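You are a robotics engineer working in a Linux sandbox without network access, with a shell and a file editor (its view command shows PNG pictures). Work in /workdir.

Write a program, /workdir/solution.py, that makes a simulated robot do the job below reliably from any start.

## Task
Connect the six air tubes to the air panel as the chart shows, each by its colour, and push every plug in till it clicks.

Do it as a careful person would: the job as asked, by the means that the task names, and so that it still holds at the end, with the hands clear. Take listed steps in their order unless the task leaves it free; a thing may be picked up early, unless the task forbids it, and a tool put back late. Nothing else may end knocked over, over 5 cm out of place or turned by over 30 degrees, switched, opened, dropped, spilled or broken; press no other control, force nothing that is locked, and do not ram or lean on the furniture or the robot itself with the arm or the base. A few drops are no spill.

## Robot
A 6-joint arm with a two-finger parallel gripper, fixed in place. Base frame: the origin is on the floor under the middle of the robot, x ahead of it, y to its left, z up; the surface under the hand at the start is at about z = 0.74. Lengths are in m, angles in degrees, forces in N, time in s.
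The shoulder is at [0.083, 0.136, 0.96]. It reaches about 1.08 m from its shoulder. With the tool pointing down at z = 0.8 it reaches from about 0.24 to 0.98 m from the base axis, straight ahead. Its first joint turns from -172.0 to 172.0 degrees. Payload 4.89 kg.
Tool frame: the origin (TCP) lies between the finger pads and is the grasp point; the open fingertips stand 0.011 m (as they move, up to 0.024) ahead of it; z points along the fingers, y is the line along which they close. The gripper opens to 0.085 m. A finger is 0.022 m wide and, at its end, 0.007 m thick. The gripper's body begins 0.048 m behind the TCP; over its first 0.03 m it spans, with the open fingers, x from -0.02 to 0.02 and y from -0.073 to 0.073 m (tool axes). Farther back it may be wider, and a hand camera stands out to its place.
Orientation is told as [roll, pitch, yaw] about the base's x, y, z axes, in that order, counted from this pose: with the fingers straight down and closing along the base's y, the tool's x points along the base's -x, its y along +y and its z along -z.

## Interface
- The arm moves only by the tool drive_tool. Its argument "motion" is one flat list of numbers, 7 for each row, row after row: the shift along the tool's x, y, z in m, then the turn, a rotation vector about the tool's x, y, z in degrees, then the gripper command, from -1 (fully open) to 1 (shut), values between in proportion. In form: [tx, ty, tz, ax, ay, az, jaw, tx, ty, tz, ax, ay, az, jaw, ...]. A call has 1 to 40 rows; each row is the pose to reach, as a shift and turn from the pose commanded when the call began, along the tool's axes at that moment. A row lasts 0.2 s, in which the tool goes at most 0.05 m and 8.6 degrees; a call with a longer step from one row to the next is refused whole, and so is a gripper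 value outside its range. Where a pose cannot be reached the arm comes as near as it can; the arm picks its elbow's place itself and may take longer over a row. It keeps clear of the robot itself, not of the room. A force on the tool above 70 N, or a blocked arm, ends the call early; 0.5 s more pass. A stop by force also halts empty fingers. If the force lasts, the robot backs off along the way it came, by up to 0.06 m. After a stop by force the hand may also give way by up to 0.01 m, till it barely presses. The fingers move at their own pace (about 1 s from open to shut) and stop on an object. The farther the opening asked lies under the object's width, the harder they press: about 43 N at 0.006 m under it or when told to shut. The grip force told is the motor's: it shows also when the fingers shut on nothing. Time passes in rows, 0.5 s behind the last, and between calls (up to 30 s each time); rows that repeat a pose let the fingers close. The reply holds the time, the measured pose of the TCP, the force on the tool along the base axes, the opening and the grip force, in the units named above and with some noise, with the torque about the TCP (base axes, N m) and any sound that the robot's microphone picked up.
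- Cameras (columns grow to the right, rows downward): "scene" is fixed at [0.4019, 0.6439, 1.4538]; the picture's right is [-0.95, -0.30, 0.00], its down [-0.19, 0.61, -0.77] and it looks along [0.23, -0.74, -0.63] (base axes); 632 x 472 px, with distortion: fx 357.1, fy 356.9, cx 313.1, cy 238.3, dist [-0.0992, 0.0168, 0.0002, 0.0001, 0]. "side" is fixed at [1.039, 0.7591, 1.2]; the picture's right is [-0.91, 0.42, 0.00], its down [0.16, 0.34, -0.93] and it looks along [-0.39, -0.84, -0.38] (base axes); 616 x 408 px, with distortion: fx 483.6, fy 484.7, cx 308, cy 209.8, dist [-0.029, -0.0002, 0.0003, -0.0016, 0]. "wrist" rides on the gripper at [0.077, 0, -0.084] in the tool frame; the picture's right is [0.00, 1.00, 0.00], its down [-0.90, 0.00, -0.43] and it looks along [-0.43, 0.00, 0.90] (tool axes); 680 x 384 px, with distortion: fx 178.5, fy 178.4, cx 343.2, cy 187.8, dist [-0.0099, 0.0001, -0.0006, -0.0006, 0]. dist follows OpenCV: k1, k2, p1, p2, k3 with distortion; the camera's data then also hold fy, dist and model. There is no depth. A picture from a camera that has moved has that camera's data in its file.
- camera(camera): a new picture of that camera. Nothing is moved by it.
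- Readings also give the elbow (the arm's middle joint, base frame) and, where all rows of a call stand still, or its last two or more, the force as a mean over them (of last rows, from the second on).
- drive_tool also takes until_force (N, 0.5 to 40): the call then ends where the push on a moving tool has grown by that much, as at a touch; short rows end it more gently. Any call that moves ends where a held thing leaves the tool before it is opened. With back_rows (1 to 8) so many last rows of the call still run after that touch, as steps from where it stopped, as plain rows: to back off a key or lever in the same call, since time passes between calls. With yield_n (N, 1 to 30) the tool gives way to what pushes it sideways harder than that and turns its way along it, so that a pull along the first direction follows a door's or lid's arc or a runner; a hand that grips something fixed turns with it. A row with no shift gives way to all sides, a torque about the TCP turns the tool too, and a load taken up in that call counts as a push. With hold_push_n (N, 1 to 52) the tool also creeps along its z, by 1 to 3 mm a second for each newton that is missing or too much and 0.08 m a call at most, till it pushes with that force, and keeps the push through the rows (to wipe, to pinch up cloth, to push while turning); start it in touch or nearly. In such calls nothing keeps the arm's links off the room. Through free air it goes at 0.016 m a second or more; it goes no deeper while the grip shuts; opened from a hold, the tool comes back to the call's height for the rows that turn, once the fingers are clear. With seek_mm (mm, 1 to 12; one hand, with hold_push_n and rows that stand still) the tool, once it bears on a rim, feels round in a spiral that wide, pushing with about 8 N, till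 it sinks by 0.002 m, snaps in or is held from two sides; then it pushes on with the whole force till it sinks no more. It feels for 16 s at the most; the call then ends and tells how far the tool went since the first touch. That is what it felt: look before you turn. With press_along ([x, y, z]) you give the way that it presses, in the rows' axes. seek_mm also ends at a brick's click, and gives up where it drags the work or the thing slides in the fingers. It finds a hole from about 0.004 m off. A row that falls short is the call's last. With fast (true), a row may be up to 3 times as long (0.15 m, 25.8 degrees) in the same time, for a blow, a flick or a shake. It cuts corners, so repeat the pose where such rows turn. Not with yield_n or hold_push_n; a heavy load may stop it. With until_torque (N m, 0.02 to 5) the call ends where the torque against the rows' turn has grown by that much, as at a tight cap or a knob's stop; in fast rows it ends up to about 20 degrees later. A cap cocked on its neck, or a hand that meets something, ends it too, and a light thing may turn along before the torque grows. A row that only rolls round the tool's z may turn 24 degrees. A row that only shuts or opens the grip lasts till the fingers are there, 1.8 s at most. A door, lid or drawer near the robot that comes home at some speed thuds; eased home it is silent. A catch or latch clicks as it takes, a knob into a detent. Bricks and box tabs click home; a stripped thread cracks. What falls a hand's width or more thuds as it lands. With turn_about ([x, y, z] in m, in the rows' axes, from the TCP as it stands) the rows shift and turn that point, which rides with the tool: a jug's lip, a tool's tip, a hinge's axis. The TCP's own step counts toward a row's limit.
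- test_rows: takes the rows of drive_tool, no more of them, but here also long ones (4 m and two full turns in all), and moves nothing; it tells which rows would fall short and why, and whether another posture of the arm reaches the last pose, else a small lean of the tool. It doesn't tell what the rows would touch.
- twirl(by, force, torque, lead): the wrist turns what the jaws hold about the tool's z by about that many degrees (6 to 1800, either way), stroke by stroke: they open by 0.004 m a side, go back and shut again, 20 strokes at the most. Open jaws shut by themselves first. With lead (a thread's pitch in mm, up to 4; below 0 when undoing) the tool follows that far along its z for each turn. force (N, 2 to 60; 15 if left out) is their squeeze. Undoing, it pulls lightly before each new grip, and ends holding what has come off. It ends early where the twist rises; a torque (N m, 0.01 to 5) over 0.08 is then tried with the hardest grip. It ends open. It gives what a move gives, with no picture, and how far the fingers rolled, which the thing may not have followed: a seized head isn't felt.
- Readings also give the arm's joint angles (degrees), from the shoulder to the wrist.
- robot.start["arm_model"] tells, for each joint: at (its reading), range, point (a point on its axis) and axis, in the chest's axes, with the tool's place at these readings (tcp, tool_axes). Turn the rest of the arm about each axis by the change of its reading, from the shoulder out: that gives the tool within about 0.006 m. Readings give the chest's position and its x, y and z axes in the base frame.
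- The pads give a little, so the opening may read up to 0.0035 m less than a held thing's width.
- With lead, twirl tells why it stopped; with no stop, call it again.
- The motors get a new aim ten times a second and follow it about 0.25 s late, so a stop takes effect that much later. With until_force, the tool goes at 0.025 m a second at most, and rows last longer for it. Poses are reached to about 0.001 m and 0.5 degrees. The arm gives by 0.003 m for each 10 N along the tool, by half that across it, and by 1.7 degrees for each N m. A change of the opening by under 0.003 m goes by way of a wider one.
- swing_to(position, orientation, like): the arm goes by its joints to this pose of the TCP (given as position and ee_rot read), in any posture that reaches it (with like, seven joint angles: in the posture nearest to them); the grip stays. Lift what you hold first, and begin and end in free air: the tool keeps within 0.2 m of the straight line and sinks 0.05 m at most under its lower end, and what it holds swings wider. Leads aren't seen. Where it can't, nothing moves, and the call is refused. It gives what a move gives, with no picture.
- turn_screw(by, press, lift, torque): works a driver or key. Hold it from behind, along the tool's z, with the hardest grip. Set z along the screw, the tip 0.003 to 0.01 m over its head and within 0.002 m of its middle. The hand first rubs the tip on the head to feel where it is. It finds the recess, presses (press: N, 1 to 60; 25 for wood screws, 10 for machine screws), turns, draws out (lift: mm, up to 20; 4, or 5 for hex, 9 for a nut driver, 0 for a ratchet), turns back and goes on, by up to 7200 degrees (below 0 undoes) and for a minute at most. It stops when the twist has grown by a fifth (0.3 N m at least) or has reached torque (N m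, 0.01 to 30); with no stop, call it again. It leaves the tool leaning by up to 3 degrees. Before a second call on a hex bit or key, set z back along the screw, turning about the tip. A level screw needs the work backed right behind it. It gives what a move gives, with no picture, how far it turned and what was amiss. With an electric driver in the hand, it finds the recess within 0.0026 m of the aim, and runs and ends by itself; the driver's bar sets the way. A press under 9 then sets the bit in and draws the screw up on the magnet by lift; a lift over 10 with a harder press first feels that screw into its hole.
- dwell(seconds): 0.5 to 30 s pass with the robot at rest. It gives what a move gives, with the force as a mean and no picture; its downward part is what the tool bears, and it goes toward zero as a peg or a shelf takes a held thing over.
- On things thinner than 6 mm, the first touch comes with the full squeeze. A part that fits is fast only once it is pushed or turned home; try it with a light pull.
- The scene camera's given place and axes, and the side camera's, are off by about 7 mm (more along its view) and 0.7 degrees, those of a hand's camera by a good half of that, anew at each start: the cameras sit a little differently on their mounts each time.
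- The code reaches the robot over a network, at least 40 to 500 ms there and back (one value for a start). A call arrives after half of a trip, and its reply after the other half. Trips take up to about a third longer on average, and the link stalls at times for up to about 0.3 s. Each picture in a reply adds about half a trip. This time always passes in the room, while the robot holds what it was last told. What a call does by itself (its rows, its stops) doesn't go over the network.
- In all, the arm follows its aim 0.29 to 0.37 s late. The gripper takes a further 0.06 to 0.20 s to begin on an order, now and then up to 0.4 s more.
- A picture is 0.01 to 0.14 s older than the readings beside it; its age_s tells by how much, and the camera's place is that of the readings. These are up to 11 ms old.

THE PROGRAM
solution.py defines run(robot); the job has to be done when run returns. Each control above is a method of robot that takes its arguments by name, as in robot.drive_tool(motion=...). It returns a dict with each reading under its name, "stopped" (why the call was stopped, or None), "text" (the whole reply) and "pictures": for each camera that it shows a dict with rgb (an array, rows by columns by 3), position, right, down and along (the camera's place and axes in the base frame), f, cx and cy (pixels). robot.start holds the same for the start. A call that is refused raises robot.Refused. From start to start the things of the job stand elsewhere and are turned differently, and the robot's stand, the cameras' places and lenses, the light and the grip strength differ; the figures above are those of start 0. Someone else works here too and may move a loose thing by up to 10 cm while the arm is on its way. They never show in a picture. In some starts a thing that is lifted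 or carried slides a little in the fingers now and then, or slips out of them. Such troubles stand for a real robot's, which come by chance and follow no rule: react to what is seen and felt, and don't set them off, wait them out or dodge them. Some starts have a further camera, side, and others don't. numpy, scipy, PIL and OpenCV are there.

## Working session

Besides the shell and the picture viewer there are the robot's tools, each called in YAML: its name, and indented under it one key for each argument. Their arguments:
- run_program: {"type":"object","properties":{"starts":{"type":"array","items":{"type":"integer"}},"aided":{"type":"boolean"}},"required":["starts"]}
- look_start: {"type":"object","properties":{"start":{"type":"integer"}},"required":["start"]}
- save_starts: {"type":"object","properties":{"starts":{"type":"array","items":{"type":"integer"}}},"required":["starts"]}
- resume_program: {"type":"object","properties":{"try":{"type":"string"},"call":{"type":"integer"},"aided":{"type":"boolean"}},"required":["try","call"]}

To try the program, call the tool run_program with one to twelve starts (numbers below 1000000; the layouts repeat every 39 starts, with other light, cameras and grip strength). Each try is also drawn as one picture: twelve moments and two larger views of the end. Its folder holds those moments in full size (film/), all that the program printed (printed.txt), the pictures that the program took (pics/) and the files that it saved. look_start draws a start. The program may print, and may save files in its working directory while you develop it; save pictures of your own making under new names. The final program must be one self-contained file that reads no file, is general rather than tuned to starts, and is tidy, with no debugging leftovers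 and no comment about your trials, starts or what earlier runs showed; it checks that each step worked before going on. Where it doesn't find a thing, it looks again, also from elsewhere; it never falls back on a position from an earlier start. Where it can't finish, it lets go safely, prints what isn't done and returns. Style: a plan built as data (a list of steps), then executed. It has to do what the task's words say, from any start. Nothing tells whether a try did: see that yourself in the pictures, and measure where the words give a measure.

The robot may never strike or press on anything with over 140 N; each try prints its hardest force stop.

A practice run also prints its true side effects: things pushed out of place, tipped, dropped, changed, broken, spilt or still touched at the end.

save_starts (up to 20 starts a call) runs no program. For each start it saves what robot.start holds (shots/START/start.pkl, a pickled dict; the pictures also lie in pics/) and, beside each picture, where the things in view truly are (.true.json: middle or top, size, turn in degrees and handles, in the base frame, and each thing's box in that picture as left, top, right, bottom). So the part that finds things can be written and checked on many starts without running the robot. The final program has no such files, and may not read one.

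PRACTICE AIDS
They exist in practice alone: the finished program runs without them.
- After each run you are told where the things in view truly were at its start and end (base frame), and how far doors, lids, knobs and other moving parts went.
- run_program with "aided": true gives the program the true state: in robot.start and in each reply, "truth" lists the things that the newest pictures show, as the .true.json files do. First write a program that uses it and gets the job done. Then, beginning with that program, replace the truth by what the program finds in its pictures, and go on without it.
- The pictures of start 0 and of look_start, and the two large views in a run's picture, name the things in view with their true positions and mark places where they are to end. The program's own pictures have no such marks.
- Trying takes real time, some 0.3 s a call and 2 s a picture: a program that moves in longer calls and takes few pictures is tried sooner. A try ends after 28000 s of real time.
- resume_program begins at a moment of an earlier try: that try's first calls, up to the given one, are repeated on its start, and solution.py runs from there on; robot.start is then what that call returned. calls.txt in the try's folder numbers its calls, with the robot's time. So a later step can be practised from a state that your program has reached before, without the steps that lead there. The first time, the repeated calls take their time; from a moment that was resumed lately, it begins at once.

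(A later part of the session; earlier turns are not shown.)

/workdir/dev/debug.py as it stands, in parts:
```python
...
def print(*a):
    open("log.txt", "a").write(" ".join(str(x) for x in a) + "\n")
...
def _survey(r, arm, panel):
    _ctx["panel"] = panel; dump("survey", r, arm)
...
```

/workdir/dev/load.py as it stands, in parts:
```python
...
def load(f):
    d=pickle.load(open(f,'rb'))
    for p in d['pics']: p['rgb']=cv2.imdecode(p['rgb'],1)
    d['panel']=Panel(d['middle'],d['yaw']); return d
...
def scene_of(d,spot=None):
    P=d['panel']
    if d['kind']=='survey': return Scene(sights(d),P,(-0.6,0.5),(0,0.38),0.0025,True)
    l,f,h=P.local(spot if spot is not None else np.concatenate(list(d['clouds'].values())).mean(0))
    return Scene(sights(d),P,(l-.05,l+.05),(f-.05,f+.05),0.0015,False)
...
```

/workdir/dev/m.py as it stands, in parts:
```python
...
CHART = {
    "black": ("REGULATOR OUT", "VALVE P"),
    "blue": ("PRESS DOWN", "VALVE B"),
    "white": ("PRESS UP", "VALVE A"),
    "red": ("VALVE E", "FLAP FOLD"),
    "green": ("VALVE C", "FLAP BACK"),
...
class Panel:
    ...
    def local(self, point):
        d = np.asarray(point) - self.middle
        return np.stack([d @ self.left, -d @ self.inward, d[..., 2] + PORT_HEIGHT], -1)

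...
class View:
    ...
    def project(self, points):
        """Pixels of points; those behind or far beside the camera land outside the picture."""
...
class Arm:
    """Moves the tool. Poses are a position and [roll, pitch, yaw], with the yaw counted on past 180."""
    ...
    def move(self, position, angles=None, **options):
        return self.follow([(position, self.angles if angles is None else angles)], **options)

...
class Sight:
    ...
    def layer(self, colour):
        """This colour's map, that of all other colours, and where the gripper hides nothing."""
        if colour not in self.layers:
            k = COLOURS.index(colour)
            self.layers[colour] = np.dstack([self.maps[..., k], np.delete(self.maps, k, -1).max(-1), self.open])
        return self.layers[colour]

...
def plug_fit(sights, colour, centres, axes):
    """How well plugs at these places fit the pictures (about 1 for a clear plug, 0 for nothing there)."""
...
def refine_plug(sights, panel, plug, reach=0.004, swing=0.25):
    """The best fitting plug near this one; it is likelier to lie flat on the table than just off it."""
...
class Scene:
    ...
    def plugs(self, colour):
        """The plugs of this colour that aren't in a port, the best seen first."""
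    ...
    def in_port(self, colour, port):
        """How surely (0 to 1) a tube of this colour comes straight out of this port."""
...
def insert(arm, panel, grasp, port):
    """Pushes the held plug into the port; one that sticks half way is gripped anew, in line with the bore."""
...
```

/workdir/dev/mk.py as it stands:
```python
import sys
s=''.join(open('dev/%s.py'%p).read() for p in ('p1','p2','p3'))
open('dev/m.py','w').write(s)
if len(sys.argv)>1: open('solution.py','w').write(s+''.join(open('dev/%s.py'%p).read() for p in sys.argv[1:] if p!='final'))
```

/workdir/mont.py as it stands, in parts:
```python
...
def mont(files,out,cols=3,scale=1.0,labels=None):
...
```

run_program:
  starts: [3]

```text
start 3: the program ran to its end; ended at 28 s after 13 calls; force stops 0; side effects: none; picture: runs/014_start3/film.png
truly, at the start (base frame, m): black air tube middle [0.565, -0.438, 0.746]; black plug middle [0.77, -0.521, 0.747], turned 71.0 degrees; black plug middle [0.355, -0.369, 0.747], turned -107.0 degrees; blue air tube middle [0.47, -0.571, 0.743]; blue plug middle [0.687, -0.563, 0.747], turned -89.0 degrees; blue plug middle [0.252, -0.576, 0.747], turned -93.0 degrees; white air tube middle [0.317, -0.54, 0.744]; white plug middle [0.49, -0.546, 0.747], turned 91.0 degrees; white plug middle [0.146, -0.522, 0.747], turned -98.0 degrees; red air tube middle [0.479, -0.501, 0.744]; red plug middle [0.634, -0.499, 0.747], turned 93.0 degrees; red plug middle [0.324, -0.502, 0.747], turned -91.0 degrees; green air tube middle [0.528, -0.456, 0.743]; green plug middle [0.745, -0.453, 0.747], turned 93.0 degrees; green plug middle [0.31, -0.458, 0.747], turned 92.0 degrees; yellow air tube middle [0.451, -0.419, 0.748]
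truly, at the end (base frame, m): black air tube middle [0.565, -0.438, 0.746]; black plug middle [0.77, -0.521, 0.747], turned 71.0 degrees; black plug middle [0.355, -0.369, 0.747], turned -107.0 degrees; blue air tube middle [0.47, -0.571, 0.743]; blue plug middle [0.687, -0.563, 0.747], turned -89.0 degrees; blue plug middle [0.252, -0.576, 0.747], turned -93.0 degrees; white air tube middle [0.317, -0.54, 0.744]; white plug middle [0.49, -0.546, 0.747], turned 91.0 degrees; white plug middle [0.146, -0.522, 0.747], turned -98.0 degrees; red air tube middle [0.479, -0.501, 0.744]; red plug middle [0.634, -0.499, 0.747], turned 93.0 degrees; red plug middle [0.324, -0.502, 0.747], turned -91.0 degrees; green air tube middle [0.528, -0.456, 0.743]; green plug middle [0.745, -0.453, 0.747], turned 93.0 degrees; green plug middle [0.31, -0.458, 0.747], turned 92.0 degrees; yellow air tube middle [0.451, -0.419, 0.748]
 last pose from here)"}
-> [0.1, -0.5, 0.9] [0, 0, -150] got [ 0.0991 -0.4981  0.8992] [   0.    0. -150.] [-101.2, 9.5, 0.0, 117.9, 127.3, 89.7, 49.2] elbow [0.0518, -0.0701, 1.3785] 
     | ["joints allow a turn about the tool's z of: [120.0, -220.0]"]
-> [-0.1, -0.55, 0.86] [0, 0, -150] got [-0.0079 -0.5276  0.8783] [   0.    0. -150.] [-112.0, 15.4, 0.0, 114.1, 129.4, 89.9, 38.4] elbow [0.024, -0.1034, 1.3704] 
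     | ["out of reach, approached as far as the arm can: row 4 (row 4: the arm would meet the robot's body; short by 0.025 m and 0.0 degrees)", "joints allow a turn about the tool's z of: [130.0, -210.0]"]
-> [0.1, -0.5, 0.9] [0, 0, -150] got [ 0.1008 -0.5026  0.9001] [  -0.   -0. -150.] [-100.6, 9.9, 0.0, 117.2, 127.3, 90.3, 49.2] elbow [0.0508, -0.0756, 1.3789] 
     | ["joints allow a turn about the tool's z of: [120.0, -220.0]"]
-> [0.1, -0.5, 0.9] [0, 0, -150] got [ 0.0994 -0.499   0.9001] [   0.    0. -150.] [-101.1, 9.5, 0.0, 117.7, 127.2, 89.8, 48.7] elbow [0.0547, -0.0689, 1.3789] 
     | ["joints allow a turn about the tool's z of: [120.0, -220.0]"]
-> [0.3, -0.4, 0.9] [0, 0, -90] got [ 0.3006 -0.4009  0.9004] [  0.   0. -90.] [-75.8, 5.2, 0.0, 122.7, 127.9, 89.8, 14.3] elbow [0.0748, -0.0364, 1.3851] 
     | ["joints allow a turn about the tool's z of: [160.0, -190.0]"]
-> [0.0, -0.35, 0.9] [0, 0, -90] got [ 0.0933 -0.3633  0.9007] [  0.  -0. -90.] [-106.4, -10.1, 0.0, 137.1, 127.1, 89.9, -16.3] elbow [0.0879, 0.0681, 1.3797] 
     | ["out of reach, approached as far as the arm can: row 6 (row 6: the arm would meet the robot's body; short by 0.019 m and 0.0 degrees)", "joints allow a turn about the tool's z of: [190.0, -150.0]"]
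-> [0.3, -0.4, 0.9] [0, 0, -90] got [ 0.3016 -0.4002  0.8993] [ -0.  -0. -90.] [-75.5, 5.3, 0.0, 122.8, 128.2, 90.1, 14.6] elbow [0.0775, -0.0367, 1.3806] 
     | ["joints allow a turn about the tool's z of: [160.0, -190.0]"]
-> [0.95, -0.4, 0.9] [0, 0, -90] got [ 0.8752 -0.3992  0.8969] [  0.  -0. -90.] [-34.5, 76.2, 0.0, 2.4, 78.8, 90.1, 55.1] elbow [0.4023, -0.2285, 1.0609] 
     | ['out of reach, approached as far as the arm can: row 16 (row 16: joint 3 at its end (1 is at the shoulder); short by 0.036 m and 0.0 degrees)', "joints allow a turn about the tool's z of: [120.0, -230.0]"]
-> [0.6, -0.4, 0.9] [0, 0, -90] got [ 0.6001 -0.4004  0.8988] [ -0.   0. -90.] [-48.0, 30.3, 0.0, 88.1, 118.2, 90.1, 42.1] elbow [0.2102, -0.1562, 1.3259] 
     | ["joints allow a turn about the tool's z of: [130.0, -210.0]"]
```

```bash
cd /workdir; head -c 2600 runs/014_start3/printed.txt | tail -c 2000; cat > dev/expC.py <<'E'


def run(robot):
    arm = Arm(robot)
    def go(p, a):
        arm.move(np.array(p), np.array(a, float), rest=2, step=0.01)
        t = arm.last["text"]
        print(np.round(arm.position, 3), arm.last["joint angles"][:2], t[t.find("(row"):][:45] if "(row" in t else "", [k for k in arm.last if "reach" in k])
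    read = arm.read
    def keep(r): arm.last = r; read(r)
    arm.read = keep
    for y, z in ((-0.3, 1.0), (-0.42, 0.93), (-0.55, 0.93), (-0.7, 0.93), (-0.45, 1.25)):
        arm.move(np.array([0.25, y, z]), np.array([0, 0, -90.]))
        go([-0.14, y, z], [0, 0, -90])
        arm.move(np.array([0.25, y, z]), np.array([0, 0, -90.]))
E
python3 dev/mk.py expC; python3 - <<'E'
import json,glob,numpy as np
for s in range(39):
    T=[t for f in glob.glob(f'/workdir/shots/{s}/pics/*scene.true.json') for t in json.load(open(f))['things'] if 'plug' in t['name']]
    c=np.array([t['centre'] for t in T]); print(s,c.mean(0)[:2].round(2),'minx %.2f'%c[:,0].min(),end=' | ')
E
```

```text
 -0.5, 0.9] [0, 0, -150] {'stopped': None, 'text': 'every row is in reach', 'every row is in reach': ''}
test [-0.1, -0.55, 0.86] [0, 0, -150] {'stopped': None, 'text': "would fall short: row 1 (row 1: the arm would meet the robot's body; short by 0.093 m and 14.0 degrees; no clear posture reaches the last pose from here; it does with the tool turned by [26.0, 15.0, 0.0] degrees about the base axes)", 'would fall short': "row 1 (row 1: the arm would meet the robot's body; short by 0.093 m and 14.0 degrees; no clear posture reaches the last pose from here; it does with the tool turned by [26.0, 15.0, 0.0] degrees about the base axes)"}
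test [-0.1, -0.35, 0.86] [0, 0, -90] {'stopped': None, 'text': "would fall short: row 1 (row 1: the arm would meet the robot's body; short by 0.195 m and 0.0 degrees; no clear posture reaches the last pose from here)", 'would fall short': "row 1 (row 1: the arm would meet the robot's body; short by 0.195 m and 0.0 degrees; no clear posture reaches the last pose from here)"}
-> [0.1, -0.5, 0.9] [0, 0, -150] got [ 0.0991 -0.4981  0.8992] [   0.    0. -150.] [-101.2, 9.5, 0.0, 117.9, 127.3, 89.7, 49.2] elbow [0.0518, -0.0701, 1.3785] 
     | ["joints allow a turn about the tool's z of: [120.0, -220.0]"]
-> [-0.1, -0.55, 0.86] [0, 0, -150] got [-0.0079 -0.5276  0.8783] [   0.    0. -150.] [-112.0, 15.4, 0.0, 114.1, 129.4, 89.9, 38.4] elbow [0.024, -0.1034, 1.3704] 
     | ["out of reach, approached as far as the arm can: row 4 (row 4: the arm would meet the robot's body; short by 0.025 m and 0.0 degrees)", "joints allow a turn about the tool's z of: [130.0, -210.0]"]
-> [0.1, -0.5, 0.9] [0, 0, -150] got [ 0.1008 -0.5026  0.9001] [  -0.   -0. -150.] [-100.6, 9.9, 0.0, 117.2, 127.3, 90.3, 49.2] elbow [0.0508, -0.0756, 1.3789] 
     | ["joints allow a turn about the tool's z of: [120.0, -220.0]"]
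-> [0.1, -0.5, 0.9] [0, 0, -150] got [ 0.0994 -0.499   0.9001] [   0.    0. -150.] [-101.1, 9.5, 0.0, 117.7, 127.2, 89.8, 48.7] elbow [0.0547, -0.060 [ 0.73 -0.06] minx 0.50 | 1 [ 0.67 -0.1 ] minx 0.43 | 2 [ 0.67 -0.19] minx 0.48 | 3 [ 0.47 -0.5 ] minx 0.15 | 4 [ 0.63 -0.21] minx 0.36 | 5 [ 0.67 -0.01] minx 0.39 | 6 [ 0.63 -0.12] minx 0.38 | 7 [ 0.57 -0.01] minx 0.36 | 8 [ 0.7 -0. ] minx 0.48 | 9 [ 0.69 -0.02] minx 0.45 | 10 [ 0.78 -0.04] minx 0.50 | 11 [ 0.68 -0.14] minx 0.45 | 12 [ 0.75 -0.15] minx 0.56 | 13 [ 0.78 -0.11] minx 0.57 | 14 [ 0.74 -0.01] minx 0.49 | 15 [ 0.65 -0.03] minx 0.40 | 16 [ 0.68 -0.14] minx 0.46 | 17 [ 0.34 -0.58] minx 0.06 | 18 [ 0.79 -0.03] minx 0.55 | 19 [ 0.65 -0.13] minx 0.46 | 20 [ 0.62 -0.14] minx 0.36 | 21 [ 0.68 -0.09] minx 0.45 | 22 [ 0.81 -0.09] minx 0.53 | 23 [ 0.67 -0.03] minx 0.44 | 24 [ 0.71 -0.2 ] minx 0.45 | 25 [ 0.56 -0.12] minx 0.28 | 26 [ 0.75 -0.07] minx 0.56 | 27 [ 0.83 -0.1 ] minx 0.60 | 28 [ 0.68 -0.1 ] minx 0.40 | 29 [ 0.6 -0.1] minx 0.36 | 30 [ 0.71 -0.1 ] minx 0.47 | 31 [ 0.63 -0.06] minx 0.36 | 32 [ 0.61 -0.17] minx 0.33 | 33 [0.65 0.03] minx 0.42 | 34 [ 0.78 -0.12] minx 0.54 | 35 [ 0.76 -0.05] minx 0.54 | 36 [ 0.63 -0.  ] minx 0.39 | 37 [ 0.69 -0.2 ] minx 0.47 | 38 [ 0.61 -0.05] minx 0.38 | 
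```

run_program:
  starts: [3,24]

```text
start 3: the program ran to its end; ended at 56 s after 20 calls; force stops 0; side effects: none; picture: runs/015_start3/film.png
truly, at the start (base frame, m): black air tube middle [0.565, -0.438, 0.746]; black plug middle [0.77, -0.521, 0.747], turned 71.0 degrees; black plug middle [0.355, -0.369, 0.747], turned -107.0 degrees; blue air tube middle [0.47, -0.571, 0.743]; blue plug middle [0.687, -0.563, 0.747], turned -89.0 degrees; blue plug middle [0.252, -0.576, 0.747], turned -93.0 degrees; white air tube middle [0.317, -0.54, 0.744]; white plug middle [0.49, -0.546, 0.747], turned 91.0 degrees; white plug middle [0.146, -0.522, 0.747], turned -98.0 degrees; red air tube middle [0.479, -0.501, 0.744]; red plug middle [0.634, -0.499, 0.747], turned 93.0 degrees; red plug middle [0.324, -0.502, 0.747], turned -91.0 degrees; green air tube middle [0.528, -0.456, 0.743]; green plug middle [0.745, -0.453, 0.747], turned 93.0 degrees; green plug middle [0.31, -0.458, 0.747], turned 92.0 degrees; yellow air tube middle [0.451, -0.419, 0.748]
truly, at the end (base frame, m): black air tube middle [0.565, -0.438, 0.746]; black plug middle [0.77, -0.521, 0.747], turned 71.0 degrees; black plug middle [0.355, -0.369, 0.747], turned -107.0 degrees; blue air tube middle [0.47, -0.571, 0.743]; blue plug middle [0.687, -0.563, 0.747], turned -89.0 degrees; blue plug middle [0.252, -0.576, 0.747], turned -93.0 degrees; white air tube middle [0.317, -0.54, 0.744]; white plug middle [0.49, -0.546, 0.747], turned 91.0 degrees; white plug middle [0.146, -0.522, 0.747], turned -98.0 degrees; red air tube middle [0.479, -0.501, 0.744]; red plug middle [0.634, -0.499, 0.747], turned 93.0 degrees; red plug middle [0.324, -0.502,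 0.747], turned -91.0 degrees; green air tube middle [0.528, -0.456, 0.743]; green plug middle [0.745, -0.453, 0.747], turned 93.0 degrees; green plug middle [0.31, -0.458, 0.747], turned 92.0 degrees; yellow air tube middle [0.451, -0.419, 0.748]
[ 0.088 -0.3    1.001] [-111.1, -29.9]  []
[ 0.064 -0.419  0.929] [-108.2, -4.4]  []
[-0.028 -0.548  0.93 ] [-113.0, 13.9]  []
[-0.09  -0.701  0.928] [-112.9, 34.1]  []
[ 0.158 -0.45   1.249] [-94.7, -5.1]  []

start 24: the program ran to its end; ended at 48 s after 19 calls; force stops 0; side effects: none; picture: runs/015_start24/film.png
truly, at the start (base frame, m): black air tube middle [0.665, -0.062, 0.743]; black plug middle [0.831, 0.085, 0.747], turned -54.0 degrees; black plug middle [0.5, -0.209, 0.747], turned 133.0 degrees; blue air tube middle [0.596, -0.28, 0.743]; blue plug middle [0.746, -0.123, 0.747], turned -45.0 degrees; blue plug middle [0.446, -0.438, 0.747], turned -45.0 degrees; white air tube middle [0.655, -0.309, 0.744]; white plug middle [0.793, -0.207, 0.747], turned 131.0 degrees; white plug middle [0.516, -0.412, 0.747], turned -67.0 degrees; red air tube middle [0.799, -0.229, 0.744]; red plug middle [0.908, -0.119, 0.747], turned 138.0 degrees; red plug middle [0.69, -0.339, 0.747], turned -46.0 degrees; green air tube middle [0.816, -0.135, 0.743]; green plug middle [0.983, 0.005, 0.747], turned -56.0 degrees; green plug middle [0.65, -0.275, 0.747], turned 134.0 degrees; yellow air tube middle [0.553, -0.196, 0.743]
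truly, at the end (base frame, m): black air tube middle [0.665, -0.062, 0.743]; black plug middle [0.831, 0.085, 0.747], turned -54.0 degrees; black plug middle [0.5, -0.209, 0.747], turned 133.0 degrees; blue air tube middle [0.596, -0.28, 0.743]; blue plug middle [0.746, -0.123, 0.747], turned -45.0 degrees; blue plug middle [0.446, -0.438, 0.747], turned -45.0 degrees; white air tube middle [0.655, -0.309, 0.744]; white plug middle [0.793, -0.207, 0.747], turned 131.0 degrees; white plug middle [0.516, -0.412, 0.747], turned -67.0 degrees; red air tube middle [0.799, -0.229, 0.744]; red plug middle [0.908, -0.119, 0.747], turned 138.0 degrees; red plug middle [0.69, -0.339, 0.747], turned -46.0 degrees; green air tube middle [0.816, -0.135, 0.743]; green plug middle [0.983, 0.005, 0.747], turned -56.0 degrees; green plug middle [0.65, -0.275, 0.747], turned 134.0 degrees; yellow air tube middle [0.553, -0.196, 0.743]
[ 0.088 -0.299  1.001] [-111.2, -30.3]  []
[ 0.061 -0.421  0.929] [-108.3, -3.9]  []
[-0.009 -0.548  0.931] [-110.2, 13.2]  []
[ 0.18  -0.689  0.931] [-91.1, 31.7]  []
[ 0.145 -0.451  1.249] [-96.3, -5.1]  []
```

```bash
cd /workdir
cat > dev/near.py <<'E'
from load import *
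ims=[]
for a in sys.argv[1:]:
    r,n,c=a.split(':'); d=load(glob.glob('runs/%s/%02d_near.pkl'%(r,int(n)))[0]); P=d['panel']; sc=scene_of(d,d['spot'])
    s=load(sorted(f for f in glob.glob('runs/%s/*_survey.pkl'%r) if int(f.split('/')[-1].split('_')[0])<int(n))[-1]); ss=scene_of(s)
    p0=min(ss.plugs(c),key=lambda p:np.linalg.norm(p.centre-d['spot'])); p=refine_plug(sc.sights,P,p0,0.003,0.15)
    print(a,'survey',P.local(p0.centre)*1000,np.degrees(np.arcsin(-p0.axis[2])).round(1),'%.2f'%p0.fit,'near',P.local(p.centre)*1000,np.degrees(np.arcsin(-p.axis[2])).round(1),'%.2f'%p.fit, 'start fit %.2f'%plug_fit(sc.sights,c,p0.centre[None],p0.axis[None])[0])
    for s in sc.sights:
        x,y=s.view.project(p.centre).astype(int); k=3; h=50
        im=cv2.copyMakeBorder(np.hstack([s.view.rgb[...,::-1]]),h,h,h,h,0)[y:y+2*h,x:x+2*h]; m=cv2.copyMakeBorder(s.layer(c)[...,[0,0,0]],h,h,h,h,0)[y:y+2*h,x:x+2*h]
        if im.shape[:2]!=(2*h,2*h): im=m=np.zeros((2*h,2*h,3),np.uint8)
        im,m=[cv2.resize(v,None,fx=k*.8,fy=k*.8,interpolation=cv2.INTER_CUBIC) for v in (im,m)]
        for t in (-.019,-.013,0,.013,.025):
            q=(s.view.project(p.centre+t*p.axis)-(x-h,y-h)+.5)*k*.8; cv2.circle(im,tuple(q.astype(int)),2,(255,0,255),-1)
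        ims+=[im,m]
mont(ims,'view/a.png',cols=8)
E
python3 dev/near.py 013_start0:6:white 013_start0:4:black 013_start0:9:white 013_start0:29:green 013_start3:27:red; python3 - <<'E'
import sys; sys.path.insert(0,'/workdir/dev')
from load import *
for n in (7,10,33):
    d=load('/workdir/runs/013_start0/%02d_survey.pkl'%n); sc=scene_of(d); print(' '.join('%s:%.2f'%(p.split()[1],sc.in_port(c,p)) for c in CHART for p in CHART[c]))
E
```

```text
013_start0:6:white survey [-290.8   97.9   10.3] 45.6 0.92 near [-290.7   96.5    8.6] 30.1 0.85 start fit 0.59
013_start0:4:black survey [-45.5  77.5   5. ] 2.4 0.96 near [-45.1  77.8   6.3] 2.7 1.04 start fit 1.01
OUT:1.00 P:1.00 DOWN:0.05 B:0.00 UP:0.00 A:0.85 E:0.00 FOLD:0.00 C:0.00 BACK:0.00 D:0.00 AIR:0.00Traceback (most recent call last):
  File "/workdir/dev/near.py", line 4, in <module>
    r,n,c=a.split(':'); d=load(glob.glob('runs/%s/%02d_near.pkl'%(r,int(n)))[0]); P=d['panel']; sc=scene_of(d,d['spot'])
                               ~~~~~~~~~~~~~~~~~~~~~~~~~~~~~~~~~~~~~~~~~~~~~^^^
IndexError: list index out of range
Traceback (most recent call last):
  File "<stdin>", line 4, in <module>
  File "/workdir/dev/load.py", line 5, in load
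    d=pickle.load(open(f,'rb'))
                  ~~~~^^^^^^^^
FileNotFoundError: [Errno 2] No such file or directory: '/workdir/runs/013_start0/10_survey.pkl'
```

View /workdir/view/a.png

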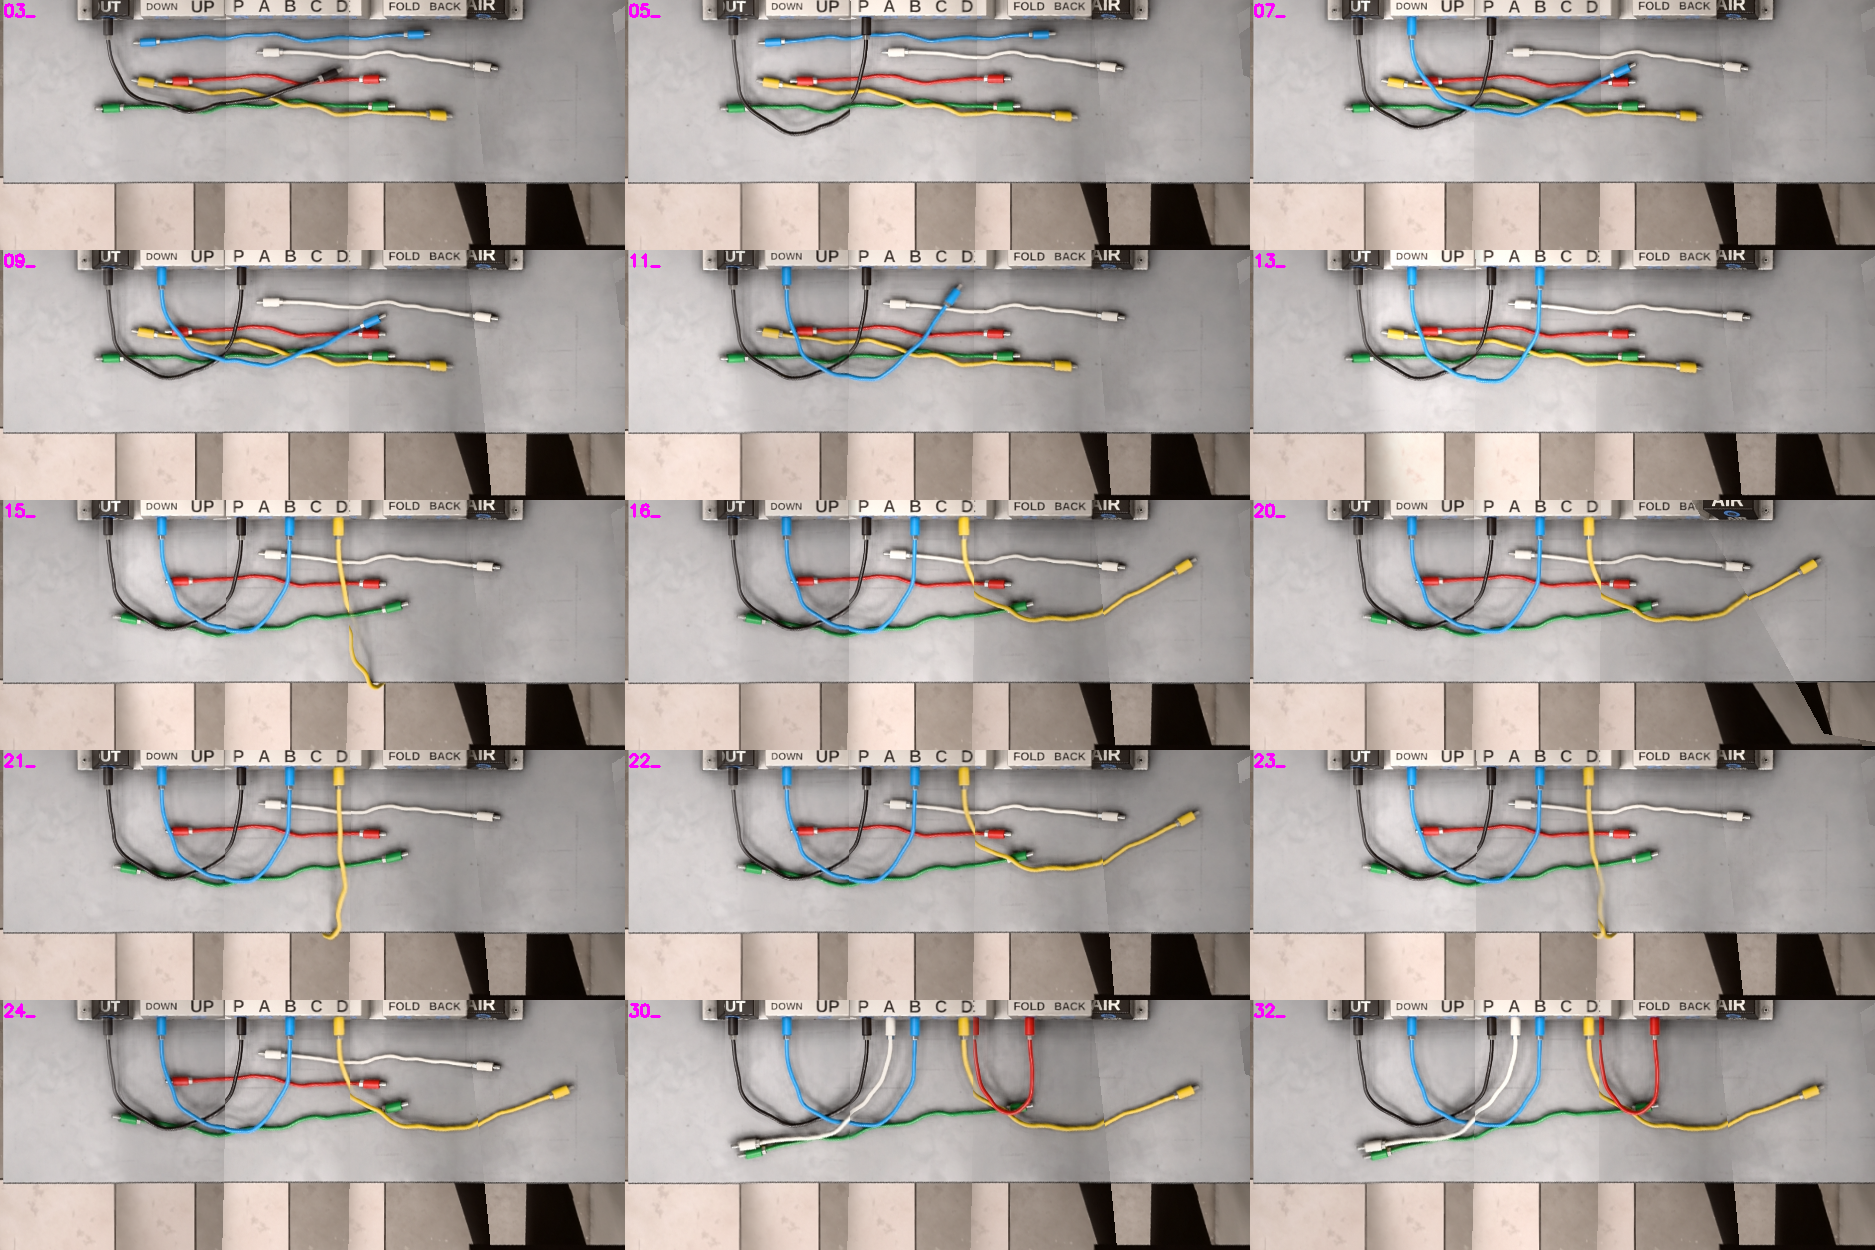

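```bash
cd /workdir; ls; ls dev; wc -l dev/p1.py dev/p2.py dev/p3.py dev/debug.py
```

```text
dev
last.sh
mont.py
pics
runs
shots
solution.py
start0
view
ba0.pkl
base0.py
base1.py
cam0.py
cover.py
data.py
debug.py
expB.py
expC.py
hand.py
load.py
m.py
mk.py
near.py
p1.py
p1_old.py
p2.py
p2_old.py
p3.py
p3_old.py
seq.py
t1.py
t2.py
t20.py
t21.py
t22.py
t23.py
t3.py
t4.py
t5.py
t6.py
t7.py
t8.py
t9.py
  380 dev/p1.py
  265 dev/p2.py
  485 dev/p3.py
   63 dev/debug.py
 1193 total
```

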